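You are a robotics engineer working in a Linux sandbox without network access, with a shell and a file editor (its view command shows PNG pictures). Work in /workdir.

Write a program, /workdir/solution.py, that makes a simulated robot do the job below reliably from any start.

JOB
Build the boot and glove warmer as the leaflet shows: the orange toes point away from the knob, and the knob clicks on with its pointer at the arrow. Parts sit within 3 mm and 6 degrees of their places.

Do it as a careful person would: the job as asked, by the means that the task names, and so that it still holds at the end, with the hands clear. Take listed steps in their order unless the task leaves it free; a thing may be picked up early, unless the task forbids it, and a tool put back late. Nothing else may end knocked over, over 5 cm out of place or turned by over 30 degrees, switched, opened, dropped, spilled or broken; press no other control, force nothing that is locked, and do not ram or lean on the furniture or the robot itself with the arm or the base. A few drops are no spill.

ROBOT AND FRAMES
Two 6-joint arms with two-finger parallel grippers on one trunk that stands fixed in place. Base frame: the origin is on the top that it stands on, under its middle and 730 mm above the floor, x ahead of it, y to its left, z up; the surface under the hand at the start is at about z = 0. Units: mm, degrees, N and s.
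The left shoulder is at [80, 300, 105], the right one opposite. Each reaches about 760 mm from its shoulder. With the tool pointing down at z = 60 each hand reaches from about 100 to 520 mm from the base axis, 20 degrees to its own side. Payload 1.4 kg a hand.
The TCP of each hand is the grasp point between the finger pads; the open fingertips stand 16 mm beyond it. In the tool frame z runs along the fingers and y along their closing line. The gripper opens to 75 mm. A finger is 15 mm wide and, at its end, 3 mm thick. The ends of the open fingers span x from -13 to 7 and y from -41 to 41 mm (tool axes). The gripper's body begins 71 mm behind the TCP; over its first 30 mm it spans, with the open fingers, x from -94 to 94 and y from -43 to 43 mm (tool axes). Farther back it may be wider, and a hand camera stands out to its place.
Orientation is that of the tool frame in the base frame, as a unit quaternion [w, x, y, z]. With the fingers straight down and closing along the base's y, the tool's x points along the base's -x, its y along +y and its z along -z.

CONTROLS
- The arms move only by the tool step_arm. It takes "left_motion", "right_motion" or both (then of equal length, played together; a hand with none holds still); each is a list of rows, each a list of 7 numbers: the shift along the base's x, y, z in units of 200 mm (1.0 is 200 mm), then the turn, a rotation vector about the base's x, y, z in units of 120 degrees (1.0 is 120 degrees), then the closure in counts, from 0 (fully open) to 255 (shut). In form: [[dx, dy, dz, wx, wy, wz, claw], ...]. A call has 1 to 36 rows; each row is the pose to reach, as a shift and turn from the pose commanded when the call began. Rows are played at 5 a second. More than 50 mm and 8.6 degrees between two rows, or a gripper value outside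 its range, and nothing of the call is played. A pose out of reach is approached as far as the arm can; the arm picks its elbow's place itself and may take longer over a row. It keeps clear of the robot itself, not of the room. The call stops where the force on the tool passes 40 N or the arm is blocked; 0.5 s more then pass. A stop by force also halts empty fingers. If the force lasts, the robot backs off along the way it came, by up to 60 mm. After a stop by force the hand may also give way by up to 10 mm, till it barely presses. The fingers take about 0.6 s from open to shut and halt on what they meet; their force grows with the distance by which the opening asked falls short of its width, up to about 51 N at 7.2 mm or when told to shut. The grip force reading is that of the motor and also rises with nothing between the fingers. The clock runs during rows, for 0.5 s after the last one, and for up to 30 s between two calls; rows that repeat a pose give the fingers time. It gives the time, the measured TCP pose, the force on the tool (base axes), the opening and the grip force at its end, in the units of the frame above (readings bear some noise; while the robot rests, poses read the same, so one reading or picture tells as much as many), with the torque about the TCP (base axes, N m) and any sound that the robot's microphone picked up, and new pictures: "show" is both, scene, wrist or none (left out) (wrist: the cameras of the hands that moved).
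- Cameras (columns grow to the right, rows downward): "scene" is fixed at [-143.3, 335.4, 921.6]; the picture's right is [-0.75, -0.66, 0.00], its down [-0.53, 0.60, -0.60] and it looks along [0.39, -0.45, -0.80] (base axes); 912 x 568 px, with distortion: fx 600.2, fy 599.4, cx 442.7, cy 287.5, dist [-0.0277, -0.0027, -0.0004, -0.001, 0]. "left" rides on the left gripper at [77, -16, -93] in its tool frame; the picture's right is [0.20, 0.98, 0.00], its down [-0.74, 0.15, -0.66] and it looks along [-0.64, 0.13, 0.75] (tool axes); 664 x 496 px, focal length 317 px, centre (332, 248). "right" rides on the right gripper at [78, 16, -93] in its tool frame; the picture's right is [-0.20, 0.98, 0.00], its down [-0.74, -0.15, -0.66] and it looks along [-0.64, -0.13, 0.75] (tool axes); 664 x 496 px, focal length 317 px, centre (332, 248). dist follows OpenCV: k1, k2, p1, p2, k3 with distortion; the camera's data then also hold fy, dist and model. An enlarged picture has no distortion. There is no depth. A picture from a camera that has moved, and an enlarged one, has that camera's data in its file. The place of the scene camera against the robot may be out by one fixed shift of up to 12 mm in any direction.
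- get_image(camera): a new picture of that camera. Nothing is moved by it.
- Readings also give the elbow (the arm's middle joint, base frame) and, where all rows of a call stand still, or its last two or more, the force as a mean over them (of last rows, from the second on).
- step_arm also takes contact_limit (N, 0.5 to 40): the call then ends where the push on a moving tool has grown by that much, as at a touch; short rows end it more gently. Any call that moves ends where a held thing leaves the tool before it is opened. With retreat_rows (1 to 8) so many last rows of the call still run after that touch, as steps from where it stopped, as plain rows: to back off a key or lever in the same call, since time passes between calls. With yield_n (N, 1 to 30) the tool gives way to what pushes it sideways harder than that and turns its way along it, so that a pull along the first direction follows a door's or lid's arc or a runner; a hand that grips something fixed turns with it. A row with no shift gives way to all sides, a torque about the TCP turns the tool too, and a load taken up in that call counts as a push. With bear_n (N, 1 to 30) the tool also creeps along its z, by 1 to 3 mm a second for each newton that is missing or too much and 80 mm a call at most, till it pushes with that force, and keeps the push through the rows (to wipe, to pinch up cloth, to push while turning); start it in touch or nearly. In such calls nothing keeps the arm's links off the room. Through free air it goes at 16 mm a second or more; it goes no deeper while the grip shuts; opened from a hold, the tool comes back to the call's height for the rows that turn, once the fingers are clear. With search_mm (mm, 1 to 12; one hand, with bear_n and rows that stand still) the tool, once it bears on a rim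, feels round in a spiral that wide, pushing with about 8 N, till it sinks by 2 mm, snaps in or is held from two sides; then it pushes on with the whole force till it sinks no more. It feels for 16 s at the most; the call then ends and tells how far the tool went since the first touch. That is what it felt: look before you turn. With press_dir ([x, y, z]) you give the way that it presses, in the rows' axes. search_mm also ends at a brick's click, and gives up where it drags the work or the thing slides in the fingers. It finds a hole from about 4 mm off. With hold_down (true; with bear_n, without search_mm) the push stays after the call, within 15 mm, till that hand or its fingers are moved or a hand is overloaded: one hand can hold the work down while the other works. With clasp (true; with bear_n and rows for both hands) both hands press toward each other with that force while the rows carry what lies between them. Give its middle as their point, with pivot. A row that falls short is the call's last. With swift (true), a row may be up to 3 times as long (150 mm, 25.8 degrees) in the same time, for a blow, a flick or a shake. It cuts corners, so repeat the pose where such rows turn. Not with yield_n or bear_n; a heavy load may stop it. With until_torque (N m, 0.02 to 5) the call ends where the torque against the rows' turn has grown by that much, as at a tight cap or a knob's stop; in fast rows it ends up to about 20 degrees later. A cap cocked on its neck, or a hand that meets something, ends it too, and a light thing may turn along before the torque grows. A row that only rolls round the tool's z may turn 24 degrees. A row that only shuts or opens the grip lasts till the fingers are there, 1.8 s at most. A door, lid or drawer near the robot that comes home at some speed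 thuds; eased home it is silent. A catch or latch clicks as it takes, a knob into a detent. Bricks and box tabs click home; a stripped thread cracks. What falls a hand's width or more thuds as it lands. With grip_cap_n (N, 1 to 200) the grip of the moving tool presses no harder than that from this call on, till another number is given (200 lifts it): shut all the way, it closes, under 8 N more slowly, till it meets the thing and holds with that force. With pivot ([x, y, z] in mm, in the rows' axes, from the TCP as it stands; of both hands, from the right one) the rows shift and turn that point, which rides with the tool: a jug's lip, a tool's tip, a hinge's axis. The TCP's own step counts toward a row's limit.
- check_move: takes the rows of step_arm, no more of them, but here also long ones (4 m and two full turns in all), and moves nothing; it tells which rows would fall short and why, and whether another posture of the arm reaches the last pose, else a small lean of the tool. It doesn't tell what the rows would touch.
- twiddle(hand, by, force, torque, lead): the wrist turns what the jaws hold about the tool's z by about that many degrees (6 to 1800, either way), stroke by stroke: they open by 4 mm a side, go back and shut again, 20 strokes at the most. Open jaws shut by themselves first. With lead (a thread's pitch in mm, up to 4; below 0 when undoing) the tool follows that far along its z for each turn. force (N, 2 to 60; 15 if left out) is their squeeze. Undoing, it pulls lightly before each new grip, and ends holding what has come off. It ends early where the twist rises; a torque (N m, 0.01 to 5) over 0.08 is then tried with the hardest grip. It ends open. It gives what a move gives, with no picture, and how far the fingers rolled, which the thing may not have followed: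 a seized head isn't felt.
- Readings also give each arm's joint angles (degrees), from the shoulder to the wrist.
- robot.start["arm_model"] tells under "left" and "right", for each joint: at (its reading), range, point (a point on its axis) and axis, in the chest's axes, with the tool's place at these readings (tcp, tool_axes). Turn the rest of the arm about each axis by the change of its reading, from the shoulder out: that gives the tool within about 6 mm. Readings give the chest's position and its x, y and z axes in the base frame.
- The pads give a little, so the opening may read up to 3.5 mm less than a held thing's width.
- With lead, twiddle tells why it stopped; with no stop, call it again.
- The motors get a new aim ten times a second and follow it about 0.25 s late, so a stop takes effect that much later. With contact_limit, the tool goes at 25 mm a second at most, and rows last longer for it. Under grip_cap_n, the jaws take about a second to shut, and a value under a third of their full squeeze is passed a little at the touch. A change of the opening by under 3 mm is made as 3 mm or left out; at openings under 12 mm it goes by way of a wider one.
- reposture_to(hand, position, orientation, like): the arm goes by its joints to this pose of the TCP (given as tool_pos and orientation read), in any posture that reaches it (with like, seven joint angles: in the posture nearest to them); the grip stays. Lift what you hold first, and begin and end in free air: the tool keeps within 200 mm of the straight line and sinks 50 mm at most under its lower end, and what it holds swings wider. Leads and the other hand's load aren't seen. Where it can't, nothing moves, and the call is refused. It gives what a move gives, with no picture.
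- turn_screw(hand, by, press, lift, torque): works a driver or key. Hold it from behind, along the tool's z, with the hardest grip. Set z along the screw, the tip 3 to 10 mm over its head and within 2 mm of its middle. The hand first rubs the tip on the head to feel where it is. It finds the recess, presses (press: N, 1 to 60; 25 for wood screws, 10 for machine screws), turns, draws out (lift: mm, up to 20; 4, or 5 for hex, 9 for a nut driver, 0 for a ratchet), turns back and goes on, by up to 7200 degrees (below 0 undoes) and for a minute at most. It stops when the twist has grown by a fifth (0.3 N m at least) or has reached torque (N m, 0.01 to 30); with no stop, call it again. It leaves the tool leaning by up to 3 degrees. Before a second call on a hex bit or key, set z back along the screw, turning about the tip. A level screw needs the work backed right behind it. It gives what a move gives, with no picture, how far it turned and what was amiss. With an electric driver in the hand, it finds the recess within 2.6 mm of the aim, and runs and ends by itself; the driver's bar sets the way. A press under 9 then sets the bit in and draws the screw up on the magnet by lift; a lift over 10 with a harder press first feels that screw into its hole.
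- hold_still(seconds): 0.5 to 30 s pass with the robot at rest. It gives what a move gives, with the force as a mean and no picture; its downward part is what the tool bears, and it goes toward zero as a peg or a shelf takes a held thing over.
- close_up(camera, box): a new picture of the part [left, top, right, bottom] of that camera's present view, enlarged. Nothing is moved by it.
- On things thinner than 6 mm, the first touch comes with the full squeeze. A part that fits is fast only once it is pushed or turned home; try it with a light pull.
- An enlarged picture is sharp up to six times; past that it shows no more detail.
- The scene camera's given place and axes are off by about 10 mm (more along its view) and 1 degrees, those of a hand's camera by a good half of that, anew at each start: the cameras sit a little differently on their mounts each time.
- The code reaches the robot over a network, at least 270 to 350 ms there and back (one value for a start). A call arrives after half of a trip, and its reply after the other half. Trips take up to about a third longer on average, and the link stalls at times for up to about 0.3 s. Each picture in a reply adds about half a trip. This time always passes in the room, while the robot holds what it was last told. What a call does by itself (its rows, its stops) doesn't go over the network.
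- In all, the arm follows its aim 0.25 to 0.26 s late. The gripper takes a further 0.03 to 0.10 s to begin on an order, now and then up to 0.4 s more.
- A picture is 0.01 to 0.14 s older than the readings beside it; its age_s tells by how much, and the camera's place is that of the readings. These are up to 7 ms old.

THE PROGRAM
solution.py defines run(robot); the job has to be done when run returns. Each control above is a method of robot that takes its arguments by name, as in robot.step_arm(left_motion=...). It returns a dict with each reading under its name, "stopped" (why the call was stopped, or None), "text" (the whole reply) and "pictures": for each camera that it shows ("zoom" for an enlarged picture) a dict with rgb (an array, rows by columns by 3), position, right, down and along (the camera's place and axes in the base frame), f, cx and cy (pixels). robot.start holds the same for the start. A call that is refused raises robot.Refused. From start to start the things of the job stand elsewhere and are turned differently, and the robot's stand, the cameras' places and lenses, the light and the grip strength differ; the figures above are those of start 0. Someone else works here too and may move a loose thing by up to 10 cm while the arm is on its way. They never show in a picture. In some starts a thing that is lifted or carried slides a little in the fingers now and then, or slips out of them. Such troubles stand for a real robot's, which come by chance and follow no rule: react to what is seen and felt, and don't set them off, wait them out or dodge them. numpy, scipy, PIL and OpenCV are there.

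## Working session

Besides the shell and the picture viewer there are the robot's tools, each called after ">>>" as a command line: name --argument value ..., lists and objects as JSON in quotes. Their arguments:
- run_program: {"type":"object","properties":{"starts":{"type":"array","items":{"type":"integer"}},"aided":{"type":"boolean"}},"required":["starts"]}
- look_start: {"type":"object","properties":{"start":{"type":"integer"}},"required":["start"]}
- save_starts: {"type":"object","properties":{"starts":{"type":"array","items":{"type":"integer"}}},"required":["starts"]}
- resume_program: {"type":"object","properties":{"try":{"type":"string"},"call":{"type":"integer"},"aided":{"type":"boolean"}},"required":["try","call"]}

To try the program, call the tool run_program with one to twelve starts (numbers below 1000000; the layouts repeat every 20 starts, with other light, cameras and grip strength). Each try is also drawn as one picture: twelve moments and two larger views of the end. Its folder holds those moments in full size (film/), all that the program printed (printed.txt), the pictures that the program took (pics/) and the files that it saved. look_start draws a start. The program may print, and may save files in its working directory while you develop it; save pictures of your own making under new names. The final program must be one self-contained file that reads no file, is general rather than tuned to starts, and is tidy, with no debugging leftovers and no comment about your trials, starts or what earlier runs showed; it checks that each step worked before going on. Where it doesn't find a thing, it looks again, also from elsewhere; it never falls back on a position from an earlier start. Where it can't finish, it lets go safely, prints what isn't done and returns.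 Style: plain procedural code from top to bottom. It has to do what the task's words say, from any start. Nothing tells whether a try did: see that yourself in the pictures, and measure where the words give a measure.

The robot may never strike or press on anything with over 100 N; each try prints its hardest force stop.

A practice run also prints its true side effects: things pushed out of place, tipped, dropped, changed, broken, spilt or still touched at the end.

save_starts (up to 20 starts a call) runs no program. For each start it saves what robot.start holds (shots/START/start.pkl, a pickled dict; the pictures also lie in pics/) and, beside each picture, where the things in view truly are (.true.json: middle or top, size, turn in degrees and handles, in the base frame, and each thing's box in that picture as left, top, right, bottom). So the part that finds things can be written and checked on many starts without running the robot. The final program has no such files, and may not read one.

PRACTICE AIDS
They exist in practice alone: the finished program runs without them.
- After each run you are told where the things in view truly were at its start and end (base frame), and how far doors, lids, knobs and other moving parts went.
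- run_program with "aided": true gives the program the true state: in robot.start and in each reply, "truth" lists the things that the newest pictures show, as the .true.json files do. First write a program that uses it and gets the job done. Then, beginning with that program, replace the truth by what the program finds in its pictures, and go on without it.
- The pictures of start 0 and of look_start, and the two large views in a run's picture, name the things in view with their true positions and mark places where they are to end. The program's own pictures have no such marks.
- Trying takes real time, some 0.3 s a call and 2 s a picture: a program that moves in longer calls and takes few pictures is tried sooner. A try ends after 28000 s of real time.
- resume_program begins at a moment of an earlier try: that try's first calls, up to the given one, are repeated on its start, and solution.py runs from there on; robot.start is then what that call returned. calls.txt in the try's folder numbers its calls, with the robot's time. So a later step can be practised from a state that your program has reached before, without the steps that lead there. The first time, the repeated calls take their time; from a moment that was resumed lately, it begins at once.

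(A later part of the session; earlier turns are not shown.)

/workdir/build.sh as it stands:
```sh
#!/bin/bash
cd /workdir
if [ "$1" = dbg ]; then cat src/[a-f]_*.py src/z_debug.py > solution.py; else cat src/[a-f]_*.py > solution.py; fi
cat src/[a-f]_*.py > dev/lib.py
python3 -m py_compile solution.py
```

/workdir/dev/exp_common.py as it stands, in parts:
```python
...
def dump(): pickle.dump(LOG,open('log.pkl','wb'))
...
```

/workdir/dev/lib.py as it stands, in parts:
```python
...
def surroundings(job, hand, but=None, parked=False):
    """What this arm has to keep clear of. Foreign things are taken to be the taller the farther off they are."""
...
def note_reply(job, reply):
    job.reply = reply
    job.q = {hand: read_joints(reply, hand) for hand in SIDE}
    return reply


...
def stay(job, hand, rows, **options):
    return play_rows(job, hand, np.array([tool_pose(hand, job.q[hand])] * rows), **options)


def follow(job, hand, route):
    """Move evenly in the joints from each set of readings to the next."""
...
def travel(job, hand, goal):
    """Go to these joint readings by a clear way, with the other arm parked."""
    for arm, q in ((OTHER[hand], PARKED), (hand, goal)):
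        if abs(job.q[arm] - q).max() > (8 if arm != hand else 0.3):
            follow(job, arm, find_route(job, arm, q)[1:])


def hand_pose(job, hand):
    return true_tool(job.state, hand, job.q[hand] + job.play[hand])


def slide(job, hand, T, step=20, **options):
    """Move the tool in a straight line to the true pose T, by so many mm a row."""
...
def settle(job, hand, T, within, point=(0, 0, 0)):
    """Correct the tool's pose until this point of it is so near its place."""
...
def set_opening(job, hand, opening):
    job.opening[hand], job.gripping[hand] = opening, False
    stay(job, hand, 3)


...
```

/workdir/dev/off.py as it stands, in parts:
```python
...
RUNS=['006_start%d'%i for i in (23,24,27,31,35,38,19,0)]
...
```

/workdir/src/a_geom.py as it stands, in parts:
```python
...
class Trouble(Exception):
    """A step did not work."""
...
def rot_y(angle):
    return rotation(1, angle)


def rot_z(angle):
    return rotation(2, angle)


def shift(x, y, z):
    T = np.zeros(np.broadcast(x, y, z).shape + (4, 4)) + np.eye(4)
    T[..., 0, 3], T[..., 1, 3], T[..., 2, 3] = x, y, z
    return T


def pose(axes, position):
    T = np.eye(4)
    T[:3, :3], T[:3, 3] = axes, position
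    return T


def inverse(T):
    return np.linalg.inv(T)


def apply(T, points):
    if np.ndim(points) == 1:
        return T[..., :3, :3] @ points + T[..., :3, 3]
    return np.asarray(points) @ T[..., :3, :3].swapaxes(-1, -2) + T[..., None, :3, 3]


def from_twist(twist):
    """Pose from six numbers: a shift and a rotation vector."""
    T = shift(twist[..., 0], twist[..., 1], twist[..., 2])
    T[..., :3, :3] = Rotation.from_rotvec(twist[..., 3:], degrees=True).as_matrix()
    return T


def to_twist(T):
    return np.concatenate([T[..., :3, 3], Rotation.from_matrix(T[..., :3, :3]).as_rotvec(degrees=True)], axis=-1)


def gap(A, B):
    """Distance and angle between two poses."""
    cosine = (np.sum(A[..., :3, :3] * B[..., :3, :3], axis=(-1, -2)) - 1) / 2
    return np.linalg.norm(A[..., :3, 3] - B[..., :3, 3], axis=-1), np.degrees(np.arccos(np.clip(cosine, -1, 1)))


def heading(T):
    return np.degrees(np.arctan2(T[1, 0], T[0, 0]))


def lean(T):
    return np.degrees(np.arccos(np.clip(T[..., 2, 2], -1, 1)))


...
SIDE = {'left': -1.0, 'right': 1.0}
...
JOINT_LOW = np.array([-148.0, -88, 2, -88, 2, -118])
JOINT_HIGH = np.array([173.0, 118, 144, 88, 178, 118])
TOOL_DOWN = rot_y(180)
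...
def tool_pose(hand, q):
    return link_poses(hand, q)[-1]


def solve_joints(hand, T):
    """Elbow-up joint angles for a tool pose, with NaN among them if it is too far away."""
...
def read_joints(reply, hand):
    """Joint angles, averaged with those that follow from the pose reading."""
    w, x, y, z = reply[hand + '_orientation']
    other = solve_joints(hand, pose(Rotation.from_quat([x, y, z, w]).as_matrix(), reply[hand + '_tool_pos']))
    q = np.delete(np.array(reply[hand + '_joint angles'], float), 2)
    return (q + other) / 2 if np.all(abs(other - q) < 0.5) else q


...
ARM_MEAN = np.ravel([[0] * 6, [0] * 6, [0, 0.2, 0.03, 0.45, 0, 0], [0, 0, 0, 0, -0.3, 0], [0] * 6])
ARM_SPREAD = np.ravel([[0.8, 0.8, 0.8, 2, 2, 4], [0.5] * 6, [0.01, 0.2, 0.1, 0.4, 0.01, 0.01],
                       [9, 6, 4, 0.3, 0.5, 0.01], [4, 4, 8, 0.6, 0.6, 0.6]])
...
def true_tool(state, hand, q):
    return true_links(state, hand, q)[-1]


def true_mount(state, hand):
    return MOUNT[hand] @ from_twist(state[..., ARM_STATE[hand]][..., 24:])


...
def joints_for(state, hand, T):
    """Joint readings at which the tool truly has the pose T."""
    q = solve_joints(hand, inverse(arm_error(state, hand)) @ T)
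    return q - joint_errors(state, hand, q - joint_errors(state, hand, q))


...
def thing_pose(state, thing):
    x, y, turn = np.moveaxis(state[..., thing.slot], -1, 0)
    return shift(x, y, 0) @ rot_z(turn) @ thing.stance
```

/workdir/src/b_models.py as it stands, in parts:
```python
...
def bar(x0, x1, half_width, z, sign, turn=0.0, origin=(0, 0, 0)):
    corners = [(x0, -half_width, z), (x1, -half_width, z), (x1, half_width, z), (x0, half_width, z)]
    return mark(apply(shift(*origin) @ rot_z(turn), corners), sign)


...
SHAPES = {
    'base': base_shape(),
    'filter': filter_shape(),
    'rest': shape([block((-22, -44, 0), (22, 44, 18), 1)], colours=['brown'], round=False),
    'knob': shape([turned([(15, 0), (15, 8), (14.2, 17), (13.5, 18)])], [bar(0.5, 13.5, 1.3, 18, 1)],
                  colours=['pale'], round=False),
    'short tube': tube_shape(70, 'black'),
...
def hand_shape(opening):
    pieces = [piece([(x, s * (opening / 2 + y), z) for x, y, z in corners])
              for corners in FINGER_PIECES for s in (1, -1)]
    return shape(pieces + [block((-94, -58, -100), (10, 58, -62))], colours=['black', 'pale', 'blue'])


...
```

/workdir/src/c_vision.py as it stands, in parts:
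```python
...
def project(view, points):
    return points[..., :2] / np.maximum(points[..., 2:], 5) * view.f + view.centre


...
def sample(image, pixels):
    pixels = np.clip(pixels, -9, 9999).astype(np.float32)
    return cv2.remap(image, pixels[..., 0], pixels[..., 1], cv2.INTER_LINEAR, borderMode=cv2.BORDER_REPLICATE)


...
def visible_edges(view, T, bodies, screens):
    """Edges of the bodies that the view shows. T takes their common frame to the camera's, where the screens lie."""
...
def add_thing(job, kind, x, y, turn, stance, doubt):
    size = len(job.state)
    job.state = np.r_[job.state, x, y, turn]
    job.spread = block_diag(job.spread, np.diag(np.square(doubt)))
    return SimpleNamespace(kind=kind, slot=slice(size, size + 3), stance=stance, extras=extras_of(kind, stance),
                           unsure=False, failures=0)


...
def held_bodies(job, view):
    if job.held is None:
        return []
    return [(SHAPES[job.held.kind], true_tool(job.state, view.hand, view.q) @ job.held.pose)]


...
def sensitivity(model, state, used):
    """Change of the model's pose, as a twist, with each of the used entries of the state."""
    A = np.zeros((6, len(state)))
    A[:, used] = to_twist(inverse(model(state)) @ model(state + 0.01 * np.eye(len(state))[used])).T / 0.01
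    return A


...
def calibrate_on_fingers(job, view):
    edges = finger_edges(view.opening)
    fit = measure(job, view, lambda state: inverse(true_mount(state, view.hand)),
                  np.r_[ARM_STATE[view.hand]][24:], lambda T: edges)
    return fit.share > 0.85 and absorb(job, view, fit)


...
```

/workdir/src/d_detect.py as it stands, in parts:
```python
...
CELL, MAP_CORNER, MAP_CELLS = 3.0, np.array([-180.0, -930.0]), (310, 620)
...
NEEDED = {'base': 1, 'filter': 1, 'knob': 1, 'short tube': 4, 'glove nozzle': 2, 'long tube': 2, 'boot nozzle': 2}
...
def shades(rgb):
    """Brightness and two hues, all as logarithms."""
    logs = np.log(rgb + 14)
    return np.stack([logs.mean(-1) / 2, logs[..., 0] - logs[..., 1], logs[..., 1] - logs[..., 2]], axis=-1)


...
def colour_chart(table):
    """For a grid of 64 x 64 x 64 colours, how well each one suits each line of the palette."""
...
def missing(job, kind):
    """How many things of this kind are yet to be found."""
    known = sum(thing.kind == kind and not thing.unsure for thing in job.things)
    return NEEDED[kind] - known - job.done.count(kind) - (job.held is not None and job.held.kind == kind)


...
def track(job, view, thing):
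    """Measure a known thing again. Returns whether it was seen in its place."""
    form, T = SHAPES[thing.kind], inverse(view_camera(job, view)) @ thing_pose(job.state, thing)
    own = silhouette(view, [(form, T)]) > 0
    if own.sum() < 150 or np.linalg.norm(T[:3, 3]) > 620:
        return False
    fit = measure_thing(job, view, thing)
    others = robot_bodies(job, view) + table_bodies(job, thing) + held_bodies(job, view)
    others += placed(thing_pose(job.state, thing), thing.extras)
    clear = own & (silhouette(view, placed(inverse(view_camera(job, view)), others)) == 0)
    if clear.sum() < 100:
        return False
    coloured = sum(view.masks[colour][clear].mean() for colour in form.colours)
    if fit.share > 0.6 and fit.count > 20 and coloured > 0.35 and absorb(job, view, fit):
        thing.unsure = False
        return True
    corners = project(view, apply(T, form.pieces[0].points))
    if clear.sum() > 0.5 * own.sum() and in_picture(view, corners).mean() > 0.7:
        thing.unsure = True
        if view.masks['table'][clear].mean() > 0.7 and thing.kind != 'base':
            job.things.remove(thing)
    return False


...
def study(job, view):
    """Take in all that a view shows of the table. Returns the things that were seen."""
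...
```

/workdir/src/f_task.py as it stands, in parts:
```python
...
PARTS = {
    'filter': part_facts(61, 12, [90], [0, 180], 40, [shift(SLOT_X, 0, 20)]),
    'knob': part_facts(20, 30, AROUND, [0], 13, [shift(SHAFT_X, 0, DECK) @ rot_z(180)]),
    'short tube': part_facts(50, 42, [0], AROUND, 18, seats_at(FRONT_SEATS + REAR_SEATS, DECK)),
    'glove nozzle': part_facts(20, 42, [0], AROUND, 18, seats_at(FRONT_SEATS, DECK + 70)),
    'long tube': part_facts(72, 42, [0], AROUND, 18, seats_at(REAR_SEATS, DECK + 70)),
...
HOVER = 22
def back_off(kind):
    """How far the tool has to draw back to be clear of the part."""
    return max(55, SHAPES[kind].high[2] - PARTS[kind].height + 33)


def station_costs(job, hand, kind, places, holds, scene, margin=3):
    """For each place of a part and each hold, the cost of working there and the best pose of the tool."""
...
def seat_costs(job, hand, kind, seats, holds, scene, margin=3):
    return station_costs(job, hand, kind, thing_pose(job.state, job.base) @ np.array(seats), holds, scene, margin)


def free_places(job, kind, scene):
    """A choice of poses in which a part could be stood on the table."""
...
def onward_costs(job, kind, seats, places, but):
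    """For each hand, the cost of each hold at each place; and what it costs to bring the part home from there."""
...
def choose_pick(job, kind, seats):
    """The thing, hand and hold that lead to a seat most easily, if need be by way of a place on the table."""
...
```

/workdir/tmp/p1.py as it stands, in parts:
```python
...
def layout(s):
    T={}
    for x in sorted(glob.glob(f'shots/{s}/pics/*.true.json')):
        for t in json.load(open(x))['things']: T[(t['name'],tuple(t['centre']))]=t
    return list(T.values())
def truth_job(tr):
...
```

```bash
cd /workdir && cat >> src/f_task.py <<'E'
def choose_goal(job, seats):
    """Where the held part goes: a seat and its pose there, or else None and a pose on the table."""
    hand, kind, hold = job.held.hand, job.held.kind, inverse(job.held.pose)[None]
    scene = surroundings(job, hand, parked=True)
    costs, tools = seat_costs(job, hand, kind, seats, hold, scene, 0.5)
    if costs.min() < 45:
        return costs.argmin(), tools[costs.argmin(), 0] @ job.held.pose
    places = free_places(job, kind, scene)
    costs, tools = station_costs(job, hand, kind, places, hold, scene)
    costs = costs[:, 0] + np.minimum(onward_costs(job, kind, seats, places, None)[1], 200)
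    if costs.min() == np.inf:
        raise Trouble(f'there is no place to put the {kind}')
    return None, tools[costs.argmin(), 0] @ job.held.pose


# ---------------------------------------------------------------- handling a part

def pick(job, thing, hand, hold):
    """Take a thing from the table, unless it is no longer where it was."""
    kind, part = thing.kind, PARTS[thing.kind]
    planned, back = thing_pose(job.state, thing), back_off(kind)
    job.opening[hand] = part.opening
    travel(job, hand, joints_for(job.state, hand, planned @ hold @ shift(0, 0, -back)))
    for distance in (back - 14, 0):
        seen = look(job, hand).seen
        if thing not in seen or max(gap(planned, thing_pose(job.state, thing))) > 12:
            thing.unsure |= thing not in seen
            return
        tool = thing_pose(job.state, thing) @ hold
        slide(job, hand, tool @ shift(0, 0, -distance), 15)
        settle(job, hand, tool @ shift(0, 0, -distance), 1.5)
    job.gripping[hand] = True
    width = stay(job, hand, 5)[hand + '_grip_width']
    if not part.width - 4.5 < width < part.width + 2:
        thing.failures += 1
        let_go(job, hand, kind)
        return
    if thing.extras:
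        thing.kind, thing.stance, thing.extras = 'rest', np.eye(4), []
    else:
        job.things.remove(thing)
    job.held = SimpleNamespace(kind=kind, hand=hand, pose=inverse(hold), unslipped=inverse(hold))
    job.opening[hand] = part.width
    slide(job, hand, shift(0, 0, part.depth + HOVER) @ hand_pose(job, hand), 12)
    look(job, hand)


def let_go(job, hand, kind):
    job.held = None
    set_opening(job, hand, PARTS[kind].opening)
    slide(job, hand, hand_pose(job, hand) @ shift(0, 0, -back_off(kind)), 15)


def held_pose(job):
    return hand_pose(job, job.held.hand) @ job.held.pose


def bring(job, goal, within, step=10):
    """Move the held part in a straight line to this pose."""
    tool = goal @ inverse(job.held.pose)
    slide(job, job.held.hand, tool, step)
    settle(job, job.held.hand, tool, within, job.held.pose[:3, 3])


def carry(job, goal):
    travel(job, job.held.hand, joints_for(job.state, job.held.hand, goal @ inverse(job.held.pose)))
    look(job, job.held.hand)


def set_down(job, goal):
    hand, kind = job.held.hand, job.held.kind
    carry(job, shift(0, 0, PARTS[kind].depth + HOVER) @ goal)
    bring(job, shift(0, 0, 8) @ goal, 1.5)
    look(job, hand)
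    bring(job, goal, 1, 4)
    place = held_pose(job)
    job.things.append(add_thing(job, kind, *place[:2, 3], heading(place), np.eye(4), (3, 3, 3)))
    let_go(job, hand, kind)
    look(job, hand)


def push_home(job, goal):
    """Put the held part on its seat; the goal is its pose there in the base's frame."""
    hand, kind = job.held.hand, job.held.kind
    part = PARTS[kind]

    def above(height):
        return thing_pose(job.state, job.base) @ shift(0, 0, height) @ goal

    carry(job, above(part.depth + HOVER))
    for height in (part.depth + 12, part.depth + 5):
        bring(job, above(height), 0.7)
        look(job, hand)
    bring(job, above(part.depth + 3), 0.5)
    stay(job, hand, 15, bear_n=10, press_dir=[0, 0, -1])
    look(job, hand)
    stay(job, hand, 15, bear_n=28, press_dir=[0, 0, -1], search_mm=3)
    look(job, hand)
    job.base.extras.append((SHAPES[kind], goal))
    job.done.append(kind)
    let_go(job, hand, kind)
    look(job, hand)
    return True


# ---------------------------------------------------------------- the job

SURVEY = np.array([[-14.0, -43, 111, 82, 107, -88], [14, -25, 119, 40, 25, 106], [19, -21, 116, 66, 33, 101],
                   [-64, -8, 97, 55, 51, 99], [-89, -40, 113, 82, 67, 105], [-130, -29, 101, 81, 57, 112]])


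def survey(job):
    """Look over the whole table with both hands, from high above everything on it."""
    views = []
    for hand in SIDE:
        x, y, _ = tool_pose(hand, job.q[hand])[:3, 3]
        raised = shift(x, y, 200) @ rot_z(SIDE[hand] * job.q[hand][0]) @ rot_y(-22) @ TOOL_DOWN
        follow(job, hand, [solve_joints(hand, raised)])
        for q in SURVEY:
            follow(job, hand, [q])
            views.append(take_view(job, hand))
            calibrate_on_fingers(job, views[-1])
        job.charts[hand] = colour_chart(table_colour(job, views[-len(SURVEY):]))
    for _ in range(2):
        job.bare[:] = False
        for view in views:
            study(job, view)
    job.base = next(thing for thing in job.things if thing.kind == 'base')


def install(job, kind):
    """Fill all the seats for one kind of part."""
    seats = list(PARTS[kind].seats)
    for _ in range(8 * len(seats)):
        if job.held is None:
            pick(job, *choose_pick(job, kind, seats))
            continue
        seat, goal = choose_goal(job, seats)
        if seat is None:
            set_down(job, goal)
        elif push_home(job, inverse(thing_pose(job.state, job.base)) @ goal):
            del seats[seat]
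            if not seats:
                return
    raise Trouble(f'a {kind} could not be fitted')


def new_job(robot):
    job = SimpleNamespace(robot=robot, state=np.tile(ARM_MEAN, 2), spread=np.diag(np.tile(ARM_SPREAD, 2) ** 2),
                          things=[], base=None, held=None, done=[], charts={}, bare=np.zeros(MAP_CELLS, bool),
                          play={hand: np.zeros(6) for hand in SIDE}, opening=dict.fromkeys(SIDE, 75.0),
                          gripping=dict.fromkeys(SIDE, False), random=np.random.default_rng(0))
    note_reply(job, robot.start)
    return job


def run(robot):
    job = new_job(robot)
    survey(job)
    for kind in PARTS:
        install(job, kind)
E
python3 - <<'E'
p='/workdir/src/c_vision.py';s=open(p).read()
s=s.replace('''    return [(SHAPES[job.held.kind], true_tool(job.state, view.hand, view.q) @ job.held.pose)]''','''    q = view.q if job.held.hand == view.hand else view.other_q
    return [(SHAPES[job.held.kind], true_tool(job.state, job.held.hand, q) @ job.held.pose)]''')
s+='''def pointer_angle(view, T):
    """Direction of the red pointer on a knob that has the pose T in the camera's frame, or None."""
    angles, radii = np.arange(0, 360, 2), np.arange(4, 12.5, 0.5)
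    points = apply(T @ rot_z(angles), np.c_[radii, 0 * radii, 18 + 0 * radii])
    redness = shades(sample(view.image, project(view, points)))[..., 1].mean(1)
    redness -= np.median(redness)
    if redness.max() < 0.1:
        return None
    peak = angles[redness.argmax()]
    offsets = (angles - peak + 180) % 360 - 180
    return peak + np.average(offsets, weights=np.maximum(redness - redness.max() / 3, 0) * (abs(offsets) < 45))


def measure_held(job, view):
    """Find the part between the fingers, where it may have slid along the pads or swung between them."""
    held, mount = job.held, true_mount(job.state, view.hand)
    slip = to_twist(held.pose @ inverse(held.unslipped)) * (1, 0, 1, 0, 1, 0)
    A = sensitivity(lambda twist: from_twist(twist) @ held.unslipped, slip, np.arange(6))
    spread = A @ np.diag(np.square([3, 0.4, 3, 0.7, 4, 0.7])) @ A.T
    screens = [(hand_shape(view.opening), inverse(mount))]
    fit = fit_pose(view, inverse(mount) @ from_twist(slip) @ held.unslipped, spread,
                   lambda T: visible_edges(view, T, [(SHAPES[held.kind], np.eye(4))], screens))
    if fit.share < 0.5:
        return False
    held.pose = mount @ fit.pose
    if held.kind == 'knob':
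        turn = rot_z(pointer_angle(view, fit.pose) or 0)
        held.pose, held.unslipped = held.pose @ turn, held.unslipped @ turn
    return True


'''
s=s.replace('''    job.spread = block_diag(job.spread, np.diag(np.square(doubt)))''','''    job.spread = block_diag(job.spread, np.diag(np.square([*doubt[:2], 0.1 if SHAPES[kind].round else doubt[2]])))''')
open(p,'w').write(s)
p='/workdir/src/b_models.py';s=open(p).read()
s=s.replace('''(13.5, 18)])], [bar(0.5, 13.5, 1.3, 18, 1)],
                  colours=['pale'], round=False),''','''(13.5, 18)])], colours=['pale'], round=True),''')
open(p,'w').write(s)
p='/workdir/src/d_detect.py';s=open(p).read()
s=s.replace('''        thing.unsure = False
        return True
''','''        thing.unsure = False
        if thing.kind == 'knob':
            job.state[thing.slot][2] += pointer_angle(view, fit.pose) or 0
        return True
''')
open(p,'w').write(s)
E
cat > src/z_debug.py <<'E'


# ================================================================ DEBUG ONLY
import pickle, time, sys, traceback, copy
np.set_printoptions(precision=1, suppress=True, linewidth=200)
DBG = SimpleNamespace(n=0, job=None, looks=0, truth=[], log=open('trace.txt', 'w'), fits=[])
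_KIND = {'air filter': 'filter', 'timer knob': 'knob', 'filter rest': 'rest', 'warmer base': 'base'}


def say(*a, loud=False):
    print(*a, file=DBG.log, flush=True)
    if loud:
        print(*a)


class Spy:
    def __init__(self, robot):
        self._r, self.start, self.Refused = robot, robot.start, robot.Refused

    def __getattr__(self, name):
        def call(**kw):
            r = getattr(self._r, name)(**kw)
            DBG.n += 1
            if 'truth' in r and r.get('pictures'):
                DBG.truth = r['truth']
            if name == 'step_arm':
                h = 'left' if 'left_motion' in kw else 'right'
                job = DBG.job
                T = true_tool(job.state, h, read_joints(r, h) + job.play[h])
                o = {k: v for k, v in kw.items() if 'motion' not in k}
                extra = [l for l in r['text'].split('\n') if not l.startswith(('left_', 'right_', 'chest', 't:', 'truth')) and len(l) < 400]
                s = ''
                if job.held and job.held.hand == h and job.base:
                    P = inverse(thing_pose(job.state, job.base)) @ T @ job.held.pose
                    s = 'part %s' % P[:3, 3]
                say('  c%d t%.1f %s n%d' % (DBG.n, r['t'], h[0], len(kw[h + '_motion'])), T[:3, 3], s, 'F', np.array(r[h + '_ft_force']), 'w', r[h + '_grip_width'], o or '', r['stopped'] or '', ' | '.join(extra)[:500] if (o and 'show' not in o) or r['stopped'] or 'sound' in r['text'] else '')
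            return r
        return call


def snapshot(job):
    return {k: v for k, v in vars(job).items() if k not in ('robot', 'reply', 'charts')}


_fit_pose = fit_pose
def fit_pose(*a):
    r = _fit_pose(*a)
    DBG.fits.append(r)
    return r


def truth_of(kind, T):
    c = apply(T, (SHAPES[kind].low + SHAPES[kind].high) / 2)
    o = [(np.linalg.norm(c - t['centre']), i) for i, t in enumerate(DBG.truth) if _KIND.get(t['name'], t['name']) == kind]
    if not o:
        return ''
    t = DBG.truth[min(o)[1]]
    return 'est-true %s true %s yaw %s tilt %s' % (c - t['centre'], t['centre'], t['yaw'], t['tilt'])


_take_view = take_view
def take_view(job, hand):
    view = _take_view(job, hand)
    DBG.looks += 1
    pic = job.reply['pictures'][hand]
    reply = {k: v for k, v in job.reply.items() if k not in ('pictures', 'text')}
    pickle.dump(dict(job=snapshot(job), hand=hand, call=DBG.n, reply=reply, picture={k: v for k, v in pic.items() if k != 'rgb'},
                     jpg=cv2.imencode('.png', pic['rgb'])[1], tables=getattr(DBG, 'tables', None)), open('look%03d.pkl' % DBG.looks, 'wb'))
    return view


_table_colour = table_colour
def table_colour(job, views):
    t = _table_colour(job, views)
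    DBG.tables = {**getattr(DBG, 'tables', {}), views[0].hand: t}
    return t


_look = look
def look(job, hand, *a, **k):
    DBG.fits = []
    t0 = time.process_time()
    view = _look(job, hand, *a, **k)
    say(' LOOK %d %.1fs seen' % (DBG.looks, time.process_time() - t0), [t.kind[:2] for t in view.seen], 'shares', ' '.join('%.2f/%d' % (f.share, f.count) for f in DBG.fits[:7]), 'play', np.array2string(job.play[hand], precision=2), 'unsure', [t.kind for t in job.things if t.unsure])
    if job.held and job.held.hand == hand:
        P = held_pose(job)
        B = inverse(thing_pose(job.state, job.base)) @ P
        say('   held slip', to_twist(job.held.pose @ inverse(job.held.unslipped)), 'in base', B[:3, 3], 'axis', np.degrees(B[:2, 2]), 'head %.1f' % heading(B), truth_of(job.held.kind, P))
    if DBG.truth and job.base:
        say('   base', job.state[job.base.slot], truth_of('base', thing_pose(job.state, job.base)))
    return view


def traced(name, text):
    inner = globals()[name]

    def outer(job, *a, **k):
        say('%s c%d' % (name.upper(), DBG.n), text(job, *a))
        t0 = time.process_time()
        r = inner(job, *a, **k)
        if name.startswith('choose'):
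            say('  (%.1fs)' % (time.process_time() - t0))
        return r
    globals()[name] = outer


traced('pick', lambda job, thing, hand, hold: '%s %s at %s tilt %.0f' % (thing.kind, hand, job.state[thing.slot], lean(hold @ TOOL_DOWN)))
traced('set_down', lambda job, goal: goal[:3, 3])
traced('push_home', lambda job, goal: '%s %s' % (job.held.kind, goal[:3, 3]))
traced('choose_pick', lambda job, kind, seats: kind)
traced('choose_goal', lambda job, seats: '')
_new_job = new_job
def new_job(robot):
    DBG.job = _new_job(Spy(robot))
    return DBG.job


_survey = survey
def survey(job):
    _survey(job)
    for t in job.things:
        say('THING', t.kind, job.state[t.slot], '?' * t.unsure)
    say('missing', {k: missing(job, k) for k in NEEDED if missing(job, k)})


_run = run
def run(robot):
    t0 = time.time()
    try:
        _run(robot)
    except Exception:
        say(traceback.format_exc()[-900:], loud=True)
    say('done', DBG.job.done, 'calls', DBG.n, 'looks', DBG.looks, 'real %.0f s' % (time.time() - t0), 'cpu %.0f' % time.process_time(), loud=True)
E
./build.sh dbg && cat > tmp/p2.py <<'E'
import sys;sys.path.insert(0,'tmp')
from p1 import *
import os
for s in map(int,sys.argv[1:]):
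    tr=layout(s)
    for r in RUNS:
        if int(r.split('start')[1])%20==s: tr=pickle.load(open(f'runs/{r}/log.pkl','rb'))[-1][2]['truth']
    job=truth_job(tr);out='';t0=time.time()
    if not hasattr(job,'base'): print(s,'no base');continue
    for kind in PARTS:
        seats=list(PARTS[kind].seats)
        try:
          for _ in range(12):
            if not any(t.kind==kind for t in job.things): break
            th,hand,hold=choose_pick(job,kind,seats)
            if th.extras: th.kind,th.stance,th.extras='rest',np.eye(4),[]
            else: job.things.remove(th)
            job.held=SimpleNamespace(kind=kind,hand=hand,pose=inverse(hold))
            seat,goal=choose_goal(job,seats);job.held=None
            out+=' %s%s%.0f'%(kind[0],hand[0].upper(),lean(hold@TOOL_DOWN))
            if seat is None:
                out+='>';job.things.append(add_thing(job,kind,*goal[:2,3],heading(goal),np.eye(4),(1,1,1)))
            else:
                job.base.extras.append((SHAPES[kind],seats.pop(seat)))
        except Trouble as e: out+=' !!%s %s!!'%(e,[job.state[t.slot] for t in job.things if t.kind==kind])
    print(s,job.state[job.base.slot],out,'%.0fs'%(time.time()-t0),flush=True)
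E
export OMP_NUM_THREADS=1 OPENBLAS_NUM_THREADS=1; (python3 tmp/p2.py 0 1 2 3 4 5 6 7 9 > tmp/o1 2>&1 &) ; timeout 550 python3 tmp/p2.py 10 11 12 13 14 15 17 18 19 ; sleep 5; cat tmp/o1
```

```text
10 [255. 200.   0.]  fL6 kL18 sL18 sL12 sR24 sL12 gR30 gL30 lL36 lL36 bL48 !!no hand can take a boot nozzle [array([ 144., -203.,  -15.])]!! 2s
11 [ 205. -350.    0.]  fR6 kR6 sR18 sR24 sR30 sR0> sL54 gR30 gR0> gL48 lL60 lR36 bR0> bR48 bL0> bL0> bL0> bL0> bL0> bL0> bL0> bL0> bL0> bL0> 13s
12 [ 255. -200.    0.]  fR0 !!no hand can take a knob [array([ 136., -375.,   66.])]!! sR18 sR18 sR24 sR24 gR36 gR30 lR42 bR0> bR42 bR24> bR48 10s
13 [ 255. -100.    0.]  fL18 kR24 sR12 sL24 sL36 sR48 gR30 gR30 lL36 bR0> bR48 !!no hand can take a boot nozzle [array([393.4, -30.7, -47. ])]!! 2s
14 [255. 100.   0.]  fL6 sL18 sL12 sL42 sL54> sL18 gL24 gL30 lL30 bL48 bR0> bL54 6s
15 [255. 200.   0.]  fL6 kL0 sL18 sL30 sL48 sR48 gL30 gL30 lR42 lL36 bL48 bL12> bL48 2s
17 [255. 100.   0.]  fL0 kL0 sR30 sL12 sL24 sL24 gL24 gR36 lL36 lL36 bL0> bL48 bR6> bL54 3s
18 [ 205. -250.    0.]  fR0 kR30> kR0 sL24 sR18 sR18 sR12> sR18> sL12> sL12> sL12> sL12> sL12> sL12> sL12> gL36 gR0> gR0> gR0> gR6> gR6> gR6> gR12> gR12> gR12> gR18> gR12> lR36 lR12> lR42 bL18> bR48 !!no hand can take a boot nozzle [array([ 333.3, -336.7,  -80. ])]!! 99s
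19 [255.   0.   0.]  fL12 kR0 sL18 sR18 sL24 sR6 gL30 gR42 lL36 lL36 bR0> bR54 bR54> bR0> bL54 3s
0 [ 255. -200.    0.]  fR18 kR0 sR18 sR18 sR12 sL54 gR30 gR30 lR36 lR42 bR0> bR48 bL18> bR48 2s
1 [ 255. -100.    0.]  fL18 kR0 sR18 sR18 sL18 sR18 gL24 gR24 lR36 lR12> lR30 bL18> bR48 bR0> bR54 10s
2 [255. 300.   0.]  fL0 kL18 sL18 sL18 sR30 sL30 gL36 gL30 lL36 lL42 bL0> bL42 bR18> bL42 3s
3 [ 205. -350.    0.]  fR12 kR12 sR18 sR18 sR12 sR0> sL48 gR36 gL48 lR42 lL60 bR12> bR48 !!no hand can take a boot nozzle [array([ 26.8, -92.9, -58. ])]!! 12s
4 [255.  50.   0.]  fL6 kL0 sL18 sR18 sL24 sL24 gL30 gR36 lL36 !!no hand can take a long tube [array([ 156., -326.,  166.])]!! bR6> bL48 bL0> bL0> bL0> bL6> bL0> bL0> bL0> bL0> bL0> bL0> 9s
5 [255.   0.   0.]  fL12 kR12 sL18 sL18 sL18 sL42 gR0> gR30 !!no hand can take a glove nozzle [array([ 22., 171., -99.])]!! lR30 lL36 bL6> bL54 bR6> bR54 8s
6 [ 255. -200.    0.]  fR6 kR12 sR18 sR18 sL24 sR12 gL30 gR0> gR30 lR36 lR36 bL6> bR48 bR0> bR48 6s
7 [205. 200.   0.]  fL6 kL48> kL0 sL18 sR30 sL24 sR0> sR6> sR6> sR6> sR6> sR6> sR6> sR6> sR6> gR30 gL0> gL6> gL12> gL12> gL18> gL24> gL30> gL36> gL36> gL36> gL30> lR36 lL42 bL0> bL48 bL36> bR0> bR0> bR0> bL12> bR0> bL0> bL0> bL0> bL6> 93s
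```

```bash
cd /workdir && cat > tmp/p3.py <<'E'
import sys;sys.path.insert(0,'tmp')
from p1 import *
for bx,by in [(255,0),(255,50),(255,100),(255,200),(255,300),(205,200),(205,250),(205,350)]:
    job=truth_job([]);job.base=add_thing(job,'base',bx,by,0,np.eye(4),(1,1,1));job.things.append(job.base);print(bx,by)
    for kind in PARTS:
        P=PARTS[kind];out='   %-12s'%kind
        for seat in P.seats:
            out+=' |(%.0f,%.0f)'%tuple(seat[:2,3])
            for hand in SIDE:
                c=seat_costs(job,hand,kind,[seat],P.holds,surroundings(job,hand,parked=True))[0][0]
                tl=lean(P.holds@TOOL_DOWN)[np.isfinite(c)]
                out+=' %s%s'%(hand[0],'-' if not len(tl) else '%.0f[%.0f-%.0f]'%(c.min(),tl.min(),tl.max()))
            job.base.extras.append((SHAPES[kind],seat))
        if kind not in('filter','knob'): print(out)
E
python3 tmp/p3.py
```

```text
255 0
   short tube   |(-36,97) l1[6-60] r1[18-66] |(-36,-97) l1[18-66] r1[6-60] |(42,55) l2[12-66] r2[18-60] |(42,-55) l2[18-54] r2[12-66]
   glove nozzle |(-36,97) l5[18-66] r5[24-66] |(-36,-97) l5[24-66] r5[18-66]
   long tube    |(42,55) l1[30-66] r1[30-66] |(42,-55) l1[30-66] r1[30-66]
   boot nozzle  |(42,55) l4[54-66] r6[66-66] |(42,-55) l6[66-66] r4[54-66]
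255 50
   short tube   |(-36,97) l1[6-54] r1[24-66] |(-36,-97) l1[12-60] r1[6-66] |(42,55) l1[6-66] r2[18-60] |(42,-55) l2[12-54] r1[12-66]
   glove nozzle |(-36,97) l5[18-54] r5[30-66] |(-36,-97) l5[18-66] r5[18-66]
   long tube    |(42,55) l1[30-66] r1[36-66] |(42,-55) l2[30-66] r1[30-66]
   boot nozzle  |(42,55) l4[48-66] r- |(42,-55) l4[60-66] r4[60-66]
255 100
   short tube   |(-36,97) l1[6-42] r1[30-66] |(-36,-97) l1[12-60] r1[12-66] |(42,55) l1[6-60] r2[30-60] |(42,-55) l2[12-54] r2[18-66]
   glove nozzle |(-36,97) l5[24-48] r5[36-66] |(-36,-97) l5[18-66] r5[18-66]
   long tube    |(42,55) l1[30-66] r1[42-66] |(42,-55) l1[30-66] r1[30-66]
   boot nozzle  |(42,55) l3[48-66] r- |(42,-55) l4[54-66] r5[66-66]
255 200
   short tube   |(-36,97) l2[12-36] r1[48-66] |(-36,-97) l1[6-60] r1[18-66] |(42,55) l1[6-48] r2[48-54] |(42,-55) l1[6-48] r2[24-66]
   glove nozzle |(-36,97) l7[30-36] r5[54-66] |(-36,-97) l5[18-60] r5[24-66]
   long tube    |(42,55) l1[30-66] r2[60-66] |(42,-55) l1[30-66] r1[42-66]
   boot nozzle  |(42,55) l3[42-66] r- |(42,-55) l3[48-66] r-
255 300
   short tube   |(-36,97) l1[6-42] r- |(-36,-97) l1[6-42] r1[30-66] |(42,55) l1[6-48] r- |(42,-55) l1[6-48] r3[48-66]
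   glove nozzle |(-36,97) l5[24-48] r- |(-36,-97) l5[24-48] r5[36-66]
   long tube    |(42,55) l1[30-66] r- |(42,-55) l1[30-66] r2[60-66]
   boot nozzle  |(42,55) l3[42-66] r- |(42,-55) l3[42-66] r-
205 200
   short tube   |(-36,97) l- r6[48-54] |(-36,-97) l1[6-54] r1[18-66] |(42,55) l1[6-42] r2[42-60] |(42,-55) l2[6-42] r2[24-66]
   glove nozzle |(-36,97) l- r8[54-60] |(-36,-97) l5[18-54] r5[24-66]
   long tube    |(42,55) l2[36-60] r2[54-66] |(42,-55) l2[30-66] r1[36-66]
   boot nozzle  |(42,55) l5[48-54] r- |(42,-55) l- r-
205 250
   short tube   |(-36,97) l- r- |(-36,-97) l1[12-42] r1[18-66] |(42,55) l1[6-42] r5[54-54] |(42,-55) l2[6-42] r2[30-66]
   glove nozzle |(-36,97) l- r- |(-36,-97) l5[24-48] r5[24-66]
   long tube    |(42,55) l2[36-54] r- |(42,-55) l2[36-66] r1[48-66]
   boot nozzle  |(42,55) l3[48-66] r- |(42,-55) l- r-
205 350
   short tube   |(-36,97) l1[12-42] r- |(-36,-97) l- r2[36-66] |(42,55) l1[6-48] r- |(42,-55) l2[6-42] r3[54-66]
   glove nozzle |(-36,97) l5[24-48] r- |(-36,-97) l- r6[42-66]
   long tube    |(42,55) l1[36-66] r- |(42,-55) l2[36-54] r2[60-66]
   boot nozzle  |(42,55) l- r- |(42,-55) l3[48-66] r-
```

```bash
cd /workdir && python3 - <<'E'
import pickle
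s=pickle.load(open('shots/0/start.pkl','rb'))
print({k:(v if k!='joints' else '') for k,v in s['arm_model']['left'].items()} if isinstance(s['arm_model']['left'],dict) else s['arm_model']['left'])
m=s['arm_model']['left']
for j in m.get('joints',[]): print(j)
E
cat tmp/s2.py; python3 - <<'E'
import pickle
c=pickle.load(open('/workdir/runs/005_start1/chk.pkl','rb'));print(len(c),c[0],c[5])
E
```

```text
{'at': [0.37, 25.74, 0.0, 75.64, 79.82, 89.78, 0.39], 'range': [[-148.0, 173.0], [-88.0, 118.0], [0.0, 0.0], [2.0, 175.0], [-88.0, 88.0], [2.0, 178.0], [-118.0, 118.0]], 'point': [[60.0, 300.0, -40.9], [80.0, 299.8, 0.0], [80.0, 299.8, 0.0], [194.7, 299.1, 237.8], [446.7, 297.4, 248.3], [484.6, 297.2, 173.5], [444.4, 297.3, 139.0]], 'axis': [[0.0, 0.0, -1.0], [0.0065, 1.0, 0.0], [0.0, 0.0, 0.0], [0.0065, 1.0, 0.0], [0.0065, 1.0, 0.0], [0.9998, -0.0065, -0.0211], [0.0211, 0.0037, 0.9998]], 'slides': [False, False, False, False, False, False, False], 'tcp': [397.6, 296.8, 9.0], 'tool_axes': [[-0.9998, -0.0003, 0.0211], [-0.0004, 1.0, -0.0037], [-0.0211, -0.0037, -0.9998]]}
import sys;sys.path.insert(0,'dev')
from off import *
import re
D=pickle.load(open('runs/005_start1/chk.pkl','rb'))
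X=[];Y=[]
for Q,t in D:
    bad=[int(x) for x in re.findall(r'\d+',t.split('(')[0])]
    if bad and 'body' not in t: continue
    n=bad[0] if bad else 31
    if n<=7: continue
    for k in range(max(7,n-3),min(n,30)+1):
        X.append(Q[k-1]);Y.append(k==n)
X=np.array(X);Y=np.array(Y)
job=newjob();job.state[:]=0;job.bare[:]=1;job.q={'left':np.array([30,-20,100,70,90,0.])}
t0=time.time();c=clearances(job,'right',X,hand_balls('right',75),surroundings(job,'right'));print(len(X),time.time()-t0)
m=c.min(1);ok=joint_room(X)>0
print('fail',np.percentile(m[Y&ok],[50,75,90,95,99,100]),'ok',np.percentile(m[~Y&ok],[0,1,5,10,25]),(m[~Y]<0).mean())
for k in np.nonzero(Y&ok&(m>0))[0]: print(X[k],m[k].round(),c[k].argmin(),tool_pose('right',X[k])[:3,3])
print(tool_pose('right',PARKED),link_poses('right',PARKED)[2][:3,3])
700 ([array([ 1.51765841e+01,  1.21005958e-01,  9.49150109e+01,  7.01456227e+01,
        9.00027006e+01, -4.75495822e-02]), array([ 3.02848510e+01,  1.21005958e-01,  9.49150109e+01,  7.01456227e+01,
        9.00027006e+01, -4.75495822e-02]), array([ 4.53931179e+01,  1.21005958e-01,  9.49150109e+01,  7.01456227e+01,
        9.00027006e+01, -4.75495822e-02]), array([ 6.05013848e+01,  1.21005958e-01,  9.49150109e+01,  7.01456227e+01,
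        9.00027006e+01, -4.75495822e-02]), array([ 7.56096516e+01,  1.21005958e-01,  9.49150109e+01,  7.01456227e+01,
        9.00027006e+01, -4.75495822e-02]), array([ 9.07179185e+01,  1.21005958e-01,  9.49150109e+01,  7.01456227e+01,
        9.00027006e+01, -4.75495822e-02]), array([ 90.71791851,   1.80887905,  96.52963695,  68.87559115,
        87.92239899, -11.06156331]), array([ 90.71791851,   2.86296388,  97.53797864,  68.08245036,
        86.62324065, -17.93986767]), array([ 90.71791851,   3.76287787,  98.39883988,  67.40531463,
        85.51409769, -23.81214866]), array([ 90.71791851,   4.57532975,  99.17603453,  66.79398933,
        84.51275169, -29.11370607]), array([ 90.71791851,   5.32838022,  99.89640556,  66.22736032,
        83.58461785, -34.02764676]), array([ 90.71791851,   6.03724434, 100.57450775,  65.6939791 ,
        82.71094364, -38.65325467]), array([ 90.71791851,   6.71135501, 101.21936466,  65.18674794,
        81.88010301, -43.05208314]), array([ 90.71791851,   7.3570763 , 101.83706418,  64.70087822,
        81.08425226, -47.26566011]), array([ 90.71791851,   7.97896111, 102.43196162,  64.23294415,
        80.31777995, -51.32369495]), array([ 90.71791851,   8.5804104 , 103.00731037,  63.78038667,
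        79.57649439, -55.24838031]), array([ 90.71791851,   9.16405047, 103.56562275,  63.34122965,
        78.85715867, -59.0568537 ]), array([ 90.71791851,   9.73196356, 104.10889063,  62.91390633,
        78.15720645, -62.76270253]), array([ 90.71791851,  10.28583633, 104.63872749,  62.49714756,
        77.47455889, -66.37693299]), array([ 90.71791851,  10.82705958, 105.15646377,  62.08990687,
        76.80750187, -69.90862046]), array([ 90.71791851,  11.35679743, 105.66321307,  61.69130831,
        76.15460057, -73.36536139]), array([ 90.71791851,  11.87603691, 106.15991959,  61.30060919,
        75.51463851, -76.75359643]), array([ 90.71791851,  12.38562419, 106.64739278,  60.91717283,
        74.88657278, -80.07884719]), array([ 90.71791851,  12.88629176, 107.12633334,  60.54044804,
        74.26950057, -83.34589349]), array([ 90.71791851,  13.37867917, 107.59735306,  60.16995363,
        73.66263366, -86.55890855]), array([ 90.71791851,  13.86334902, 108.06099014,  59.80526625,
        73.06527862, -89.72156365]), array([ 90.71791851,  14.34079965, 108.51772128,  59.44601095,
        72.47682127, -92.83711054]), array([ 90.71791851,  14.81147512, 108.96797128,  59.09185358,
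        71.8967143 , -95.90844693]), array([ 90.71791851,  15.27577333, 109.41212077,  58.74249473,
        71.32446728, -98.93816935]), array([  90.71791851,   15.73405264,  109.85051255,   58.39766479,
         70.75963856, -101.92861612])], "right hand would fall short: row 10, 11, 12, 13, 14, 15, 16, 17, 18, 19, 20, 21, 22, 23, 24, 25, 26, 27, 28, 29, 30 (row 10: the arm would meet the robot's body; short by 6.0 mm and 4.0 degrees; no clear posture reaches the last pose from here)") ([array([ 3.96260364e+00,  1.21005958e-01,  9.49150109e+01,  7.01456227e+01,
        9.00027006e+01, -4.75495822e-02]), array([ 7.85689002e+00,  1.21005958e-01,  9.49150109e+01,  7.01456227e+01,
        9.00027006e+01, -4.75495822e-02]), array([ 1.17511764e+01,  1.21005958e-01,  9.49150109e+01,  7.01456227e+01,
        9.00027006e+01, -4.75495822e-02]), array([ 1.56454628e+01,  1.21005958e-01,  9.49150109e+01,  7.01456227e+01,
        9.00027006e+01, -4.75495822e-02]), array([ 1.95397492e+01,  1.21005958e-01,  9.49150109e+01,  7.01456227e+01,
        9.00027006e+01, -4.75495822e-02]), array([ 2.34340356e+01,  1.21005958e-01,  9.49150109e+01,  7.01456227e+01,
        9.00027006e+01, -4.75495822e-02]), array([ 23.43403556,  -6.9638506 , 101.15821976,  67.97267275,
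        89.90092761,  -0.1523521 ]), array([ 23.43403556, -11.38837748, 105.05713359,  66.61565509,
        89.83736988,  -0.21780177]), array([ 23.43403556, -15.16577139, 108.38579081,  65.45711533,
        89.78310812,  -0.27367875]), array([ 23.43403556, -18.57604259, 111.39093779,  64.41117339,
        89.73412002,  -0.32412508]), array([ 23.43403556, -21.73697609, 114.1763672 ,  63.44170417,
        89.68871364,  -0.37088309]), array([ 23.43403556, -24.71243711, 116.7983574 ,  62.52912001,
        89.64597154,  -0.4148975 ]), array([ 23.43403556, -27.54202036, 119.29179942,  61.66127706,
        89.60532495,  -0.45675402]), array([ 23.43403556, -30.25243903, 121.68023306,  60.8299823 ,
        89.56639015,  -0.49684781]), array([ 23.43403556, -32.86280392, 123.98049884,  60.02937438,
        89.5288926 ,  -0.53546155]), array([ 23.43403556, -35.38739064, 126.20517649,  59.25507492,
        89.49262725,  -0.57280642]), array([ 23.43403556, -37.83722304, 128.36398029,  58.50370286,
        89.45743574,  -0.60904548]), array([ 23.43403556, -40.22104133, 130.46461215,  57.77257756,
        89.42319251,  -0.64430804]), array([ 23.43403556, -42.54592534, 132.51331083,  57.05952762,
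        89.38979586,  -0.67869881]), array([ 23.43403556, -44.81771287, 134.51522066,  56.36276254,
        89.35716193,  -0.71230416]), array([ 23.43403556, -47.04129043, 136.47464762,  55.68078363,
        89.32522054,  -0.74519636]), array([ 23.43403556, -49.22080099, 138.39524255,  55.01232021,
        89.29391216,  -0.7774367 ]), array([ 23.43403556, -51.35979638, 140.28013532,  54.35628294,
        89.26318577,  -0.80907772]), array([ 23.43403556, -53.46135127, 142.13203534,  53.71172881,
        89.23299722,  -0.84016491]), array([ 23.43403556, -55.52815011, 143.95330816,  53.07783447,
        89.20330793,  -0.87073796]), array([ 23.43403556, -57.56255449, 145.74603484,  52.45387562,
        89.17408398,  -0.90083183]), array([ 23.43403556, -59.56665612, 147.51205859,  51.83921074,
        89.14529533,  -0.93047744]), array([ 23.43403556, -61.54231897, 149.25302196,  51.23326812,
        89.1169152 ,  -0.95970237]), array([ 23.43403556, -63.49121328, 150.97039677,  50.63553551,
        89.08891959,  -0.98853132]), array([ 23.43403556, -65.41484321, 152.66550847,  50.04555157,
        89.0612869 ,  -1.01698656])], "right hand would fall short: row 22, 23, 24, 25, 26, 27, 28, 29, 30 (row 22: the arm would meet the robot's body; short by 8.0 mm and 1.0 degrees; no clear posture reaches the last pose from here; it does with the tool turned by [-23.0, 13.0, -14.0] degrees about the base axes)")
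```

```bash
cd /workdir && cat > tmp/p4.py <<'E'
import sys;sys.path.insert(0,'tmp')
from p1 import *
job=truth_job([])
# boot: joint room by grip height / tilt at seats
for seat in [(246.6,145),(246.6,195),(246.6,405),(246.6,295),(296.6,55),(296.6,5)]:
    print(seat)
    for h in (20,28,36):
        o='  h%d'%h
        for t in range(36,80,6):
            G=shift(0,0,h)@rot_y(-t)@TOOL_DOWN
            q=joints_for(job.state,'left',shift(*seat,230+np.array([0,30.]))@G)
            r=np.minimum(q-JOINT_LOW,JOINT_HIGH-q).min(0)
            o+='  t%d:%5.1f(j%d)'%(t,r.min(),r.argmin()+1)
        print(o)
E
python3 tmp/p4.py
```

```text
(246.6, 145)
  h20  t36:  1.5(j4)  t42:  5.6(j4)  t48:  9.6(j4)  t54: 13.6(j4)  t60: 17.7(j4)  t66: 22.3(j4)  t72: 21.9(j5)  t78: 15.4(j5)
  h28  t36: -0.4(j4)  t42:  3.8(j4)  t48:  7.9(j4)  t54: 11.9(j4)  t60: 16.1(j4)  t66: 20.7(j4)  t72: 21.9(j5)  t78: 15.4(j5)
  h36  t36: -2.4(j4)  t42:  1.9(j4)  t48:  6.1(j4)  t54: 10.2(j4)  t60: 14.4(j4)  t66: 19.1(j4)  t72: 21.9(j5)  t78: 15.5(j5)
(246.6, 195)
  h20  t36:  3.8(j4)  t42:  8.4(j4)  t48: 12.7(j4)  t54: 17.0(j4)  t60: 21.3(j4)  t66: 23.6(j3)  t72: 18.5(j3)  t78: 12.6(j3)
  h28  t36:  2.1(j4)  t42:  6.7(j4)  t48: 11.1(j4)  t54: 15.5(j4)  t60: 19.9(j4)  t66: 24.6(j4)  t72: 20.6(j3)  t78: 14.7(j3)
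  h36  t36:  0.2(j4)  t42:  4.9(j4)  t48:  9.5(j4)  t54: 13.9(j4)  t60: 18.4(j4)  t66: 23.2(j4)  t72: 22.8(j3)  t78: 16.7(j3)
(246.6, 405)
  h20  t36:  3.8(j4)  t42:  8.4(j4)  t48: 12.7(j4)  t54: 17.0(j4)  t60: 21.3(j4)  t66: 23.6(j3)  t72: 18.5(j3)  t78: 12.6(j3)
  h28  t36:  2.1(j4)  t42:  6.7(j4)  t48: 11.1(j4)  t54: 15.5(j4)  t60: 19.9(j4)  t66: 24.6(j4)  t72: 20.6(j3)  t78: 14.7(j3)
  h36  t36:  0.2(j4)  t42:  4.9(j4)  t48:  9.5(j4)  t54: 13.9(j4)  t60: 18.4(j4)  t66: 23.2(j4)  t72: 22.8(j3)  t78: 16.7(j3)
(246.6, 295)
  h20  t36:  7.2(j4)  t42: 12.9(j4)  t48: 18.6(j4)  t54: 24.4(j4)  t60: 22.5(j3)  t66: 17.4(j3)  t72: 12.3(j3)  t78:  7.1(j3)
  h28  t36:  5.6(j4)  t42: 11.4(j4)  t48: 17.2(j4)  t54: 23.1(j4)  t60: 24.7(j3)  t66: 19.5(j3)  t72: 14.3(j3)  t78:  9.1(j3)
  h36  t36:  3.9(j4)  t42:  9.8(j4)  t48: 15.8(j4)  t54: 21.8(j4)  t60: 26.9(j3)  t66: 21.7(j3)  t72: 16.4(j3)  t78: 11.1(j3)
(296.6, 55)
  h20  t36:  0.3(j4)  t42:  6.7(j4)  t48: 13.1(j4)  t54: 19.6(j4)  t60: 26.8(j4)  t66: 31.0(j5)  t72: 25.5(j5)  t78: 20.5(j5)
  h28  t36: -2.2(j4)  t42:  4.4(j4)  t48: 11.0(j4)  t54: 17.7(j4)  t60: 24.9(j4)  t66: 31.0(j5)  t72: 25.5(j5)  t78: 20.5(j5)
  h36  t36: -5.0(j4)  t42:  2.0(j4)  t48:  8.8(j4)  t54: 15.6(j4)  t60: 23.0(j4)  t66: 31.0(j5)  t72: 25.5(j5)  t78: 20.5(j5)
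(296.6, 5)
  h20  t36: -7.6(j4)  t42:  0.3(j4)  t48:  7.5(j4)  t54: 14.5(j4)  t60: 22.0(j4)  t66: 28.7(j5)  t72: 23.1(j5)  t78: 18.0(j5)
  h28  t36:-11.7(j4)  t42: -2.6(j4)  t48:  5.0(j4)  t54: 12.2(j4)  t60: 19.9(j4)  t66: 28.6(j4)  t72: 23.1(j5)  t78: 18.0(j5)
  h36  t36:  nan(j1)  t42: -6.0(j4)  t48:  2.3(j4)  t54:  9.9(j4)  t60: 17.8(j4)  t66: 26.6(j4)  t72: 23.2(j5)  t78: 18.0(j5)
```

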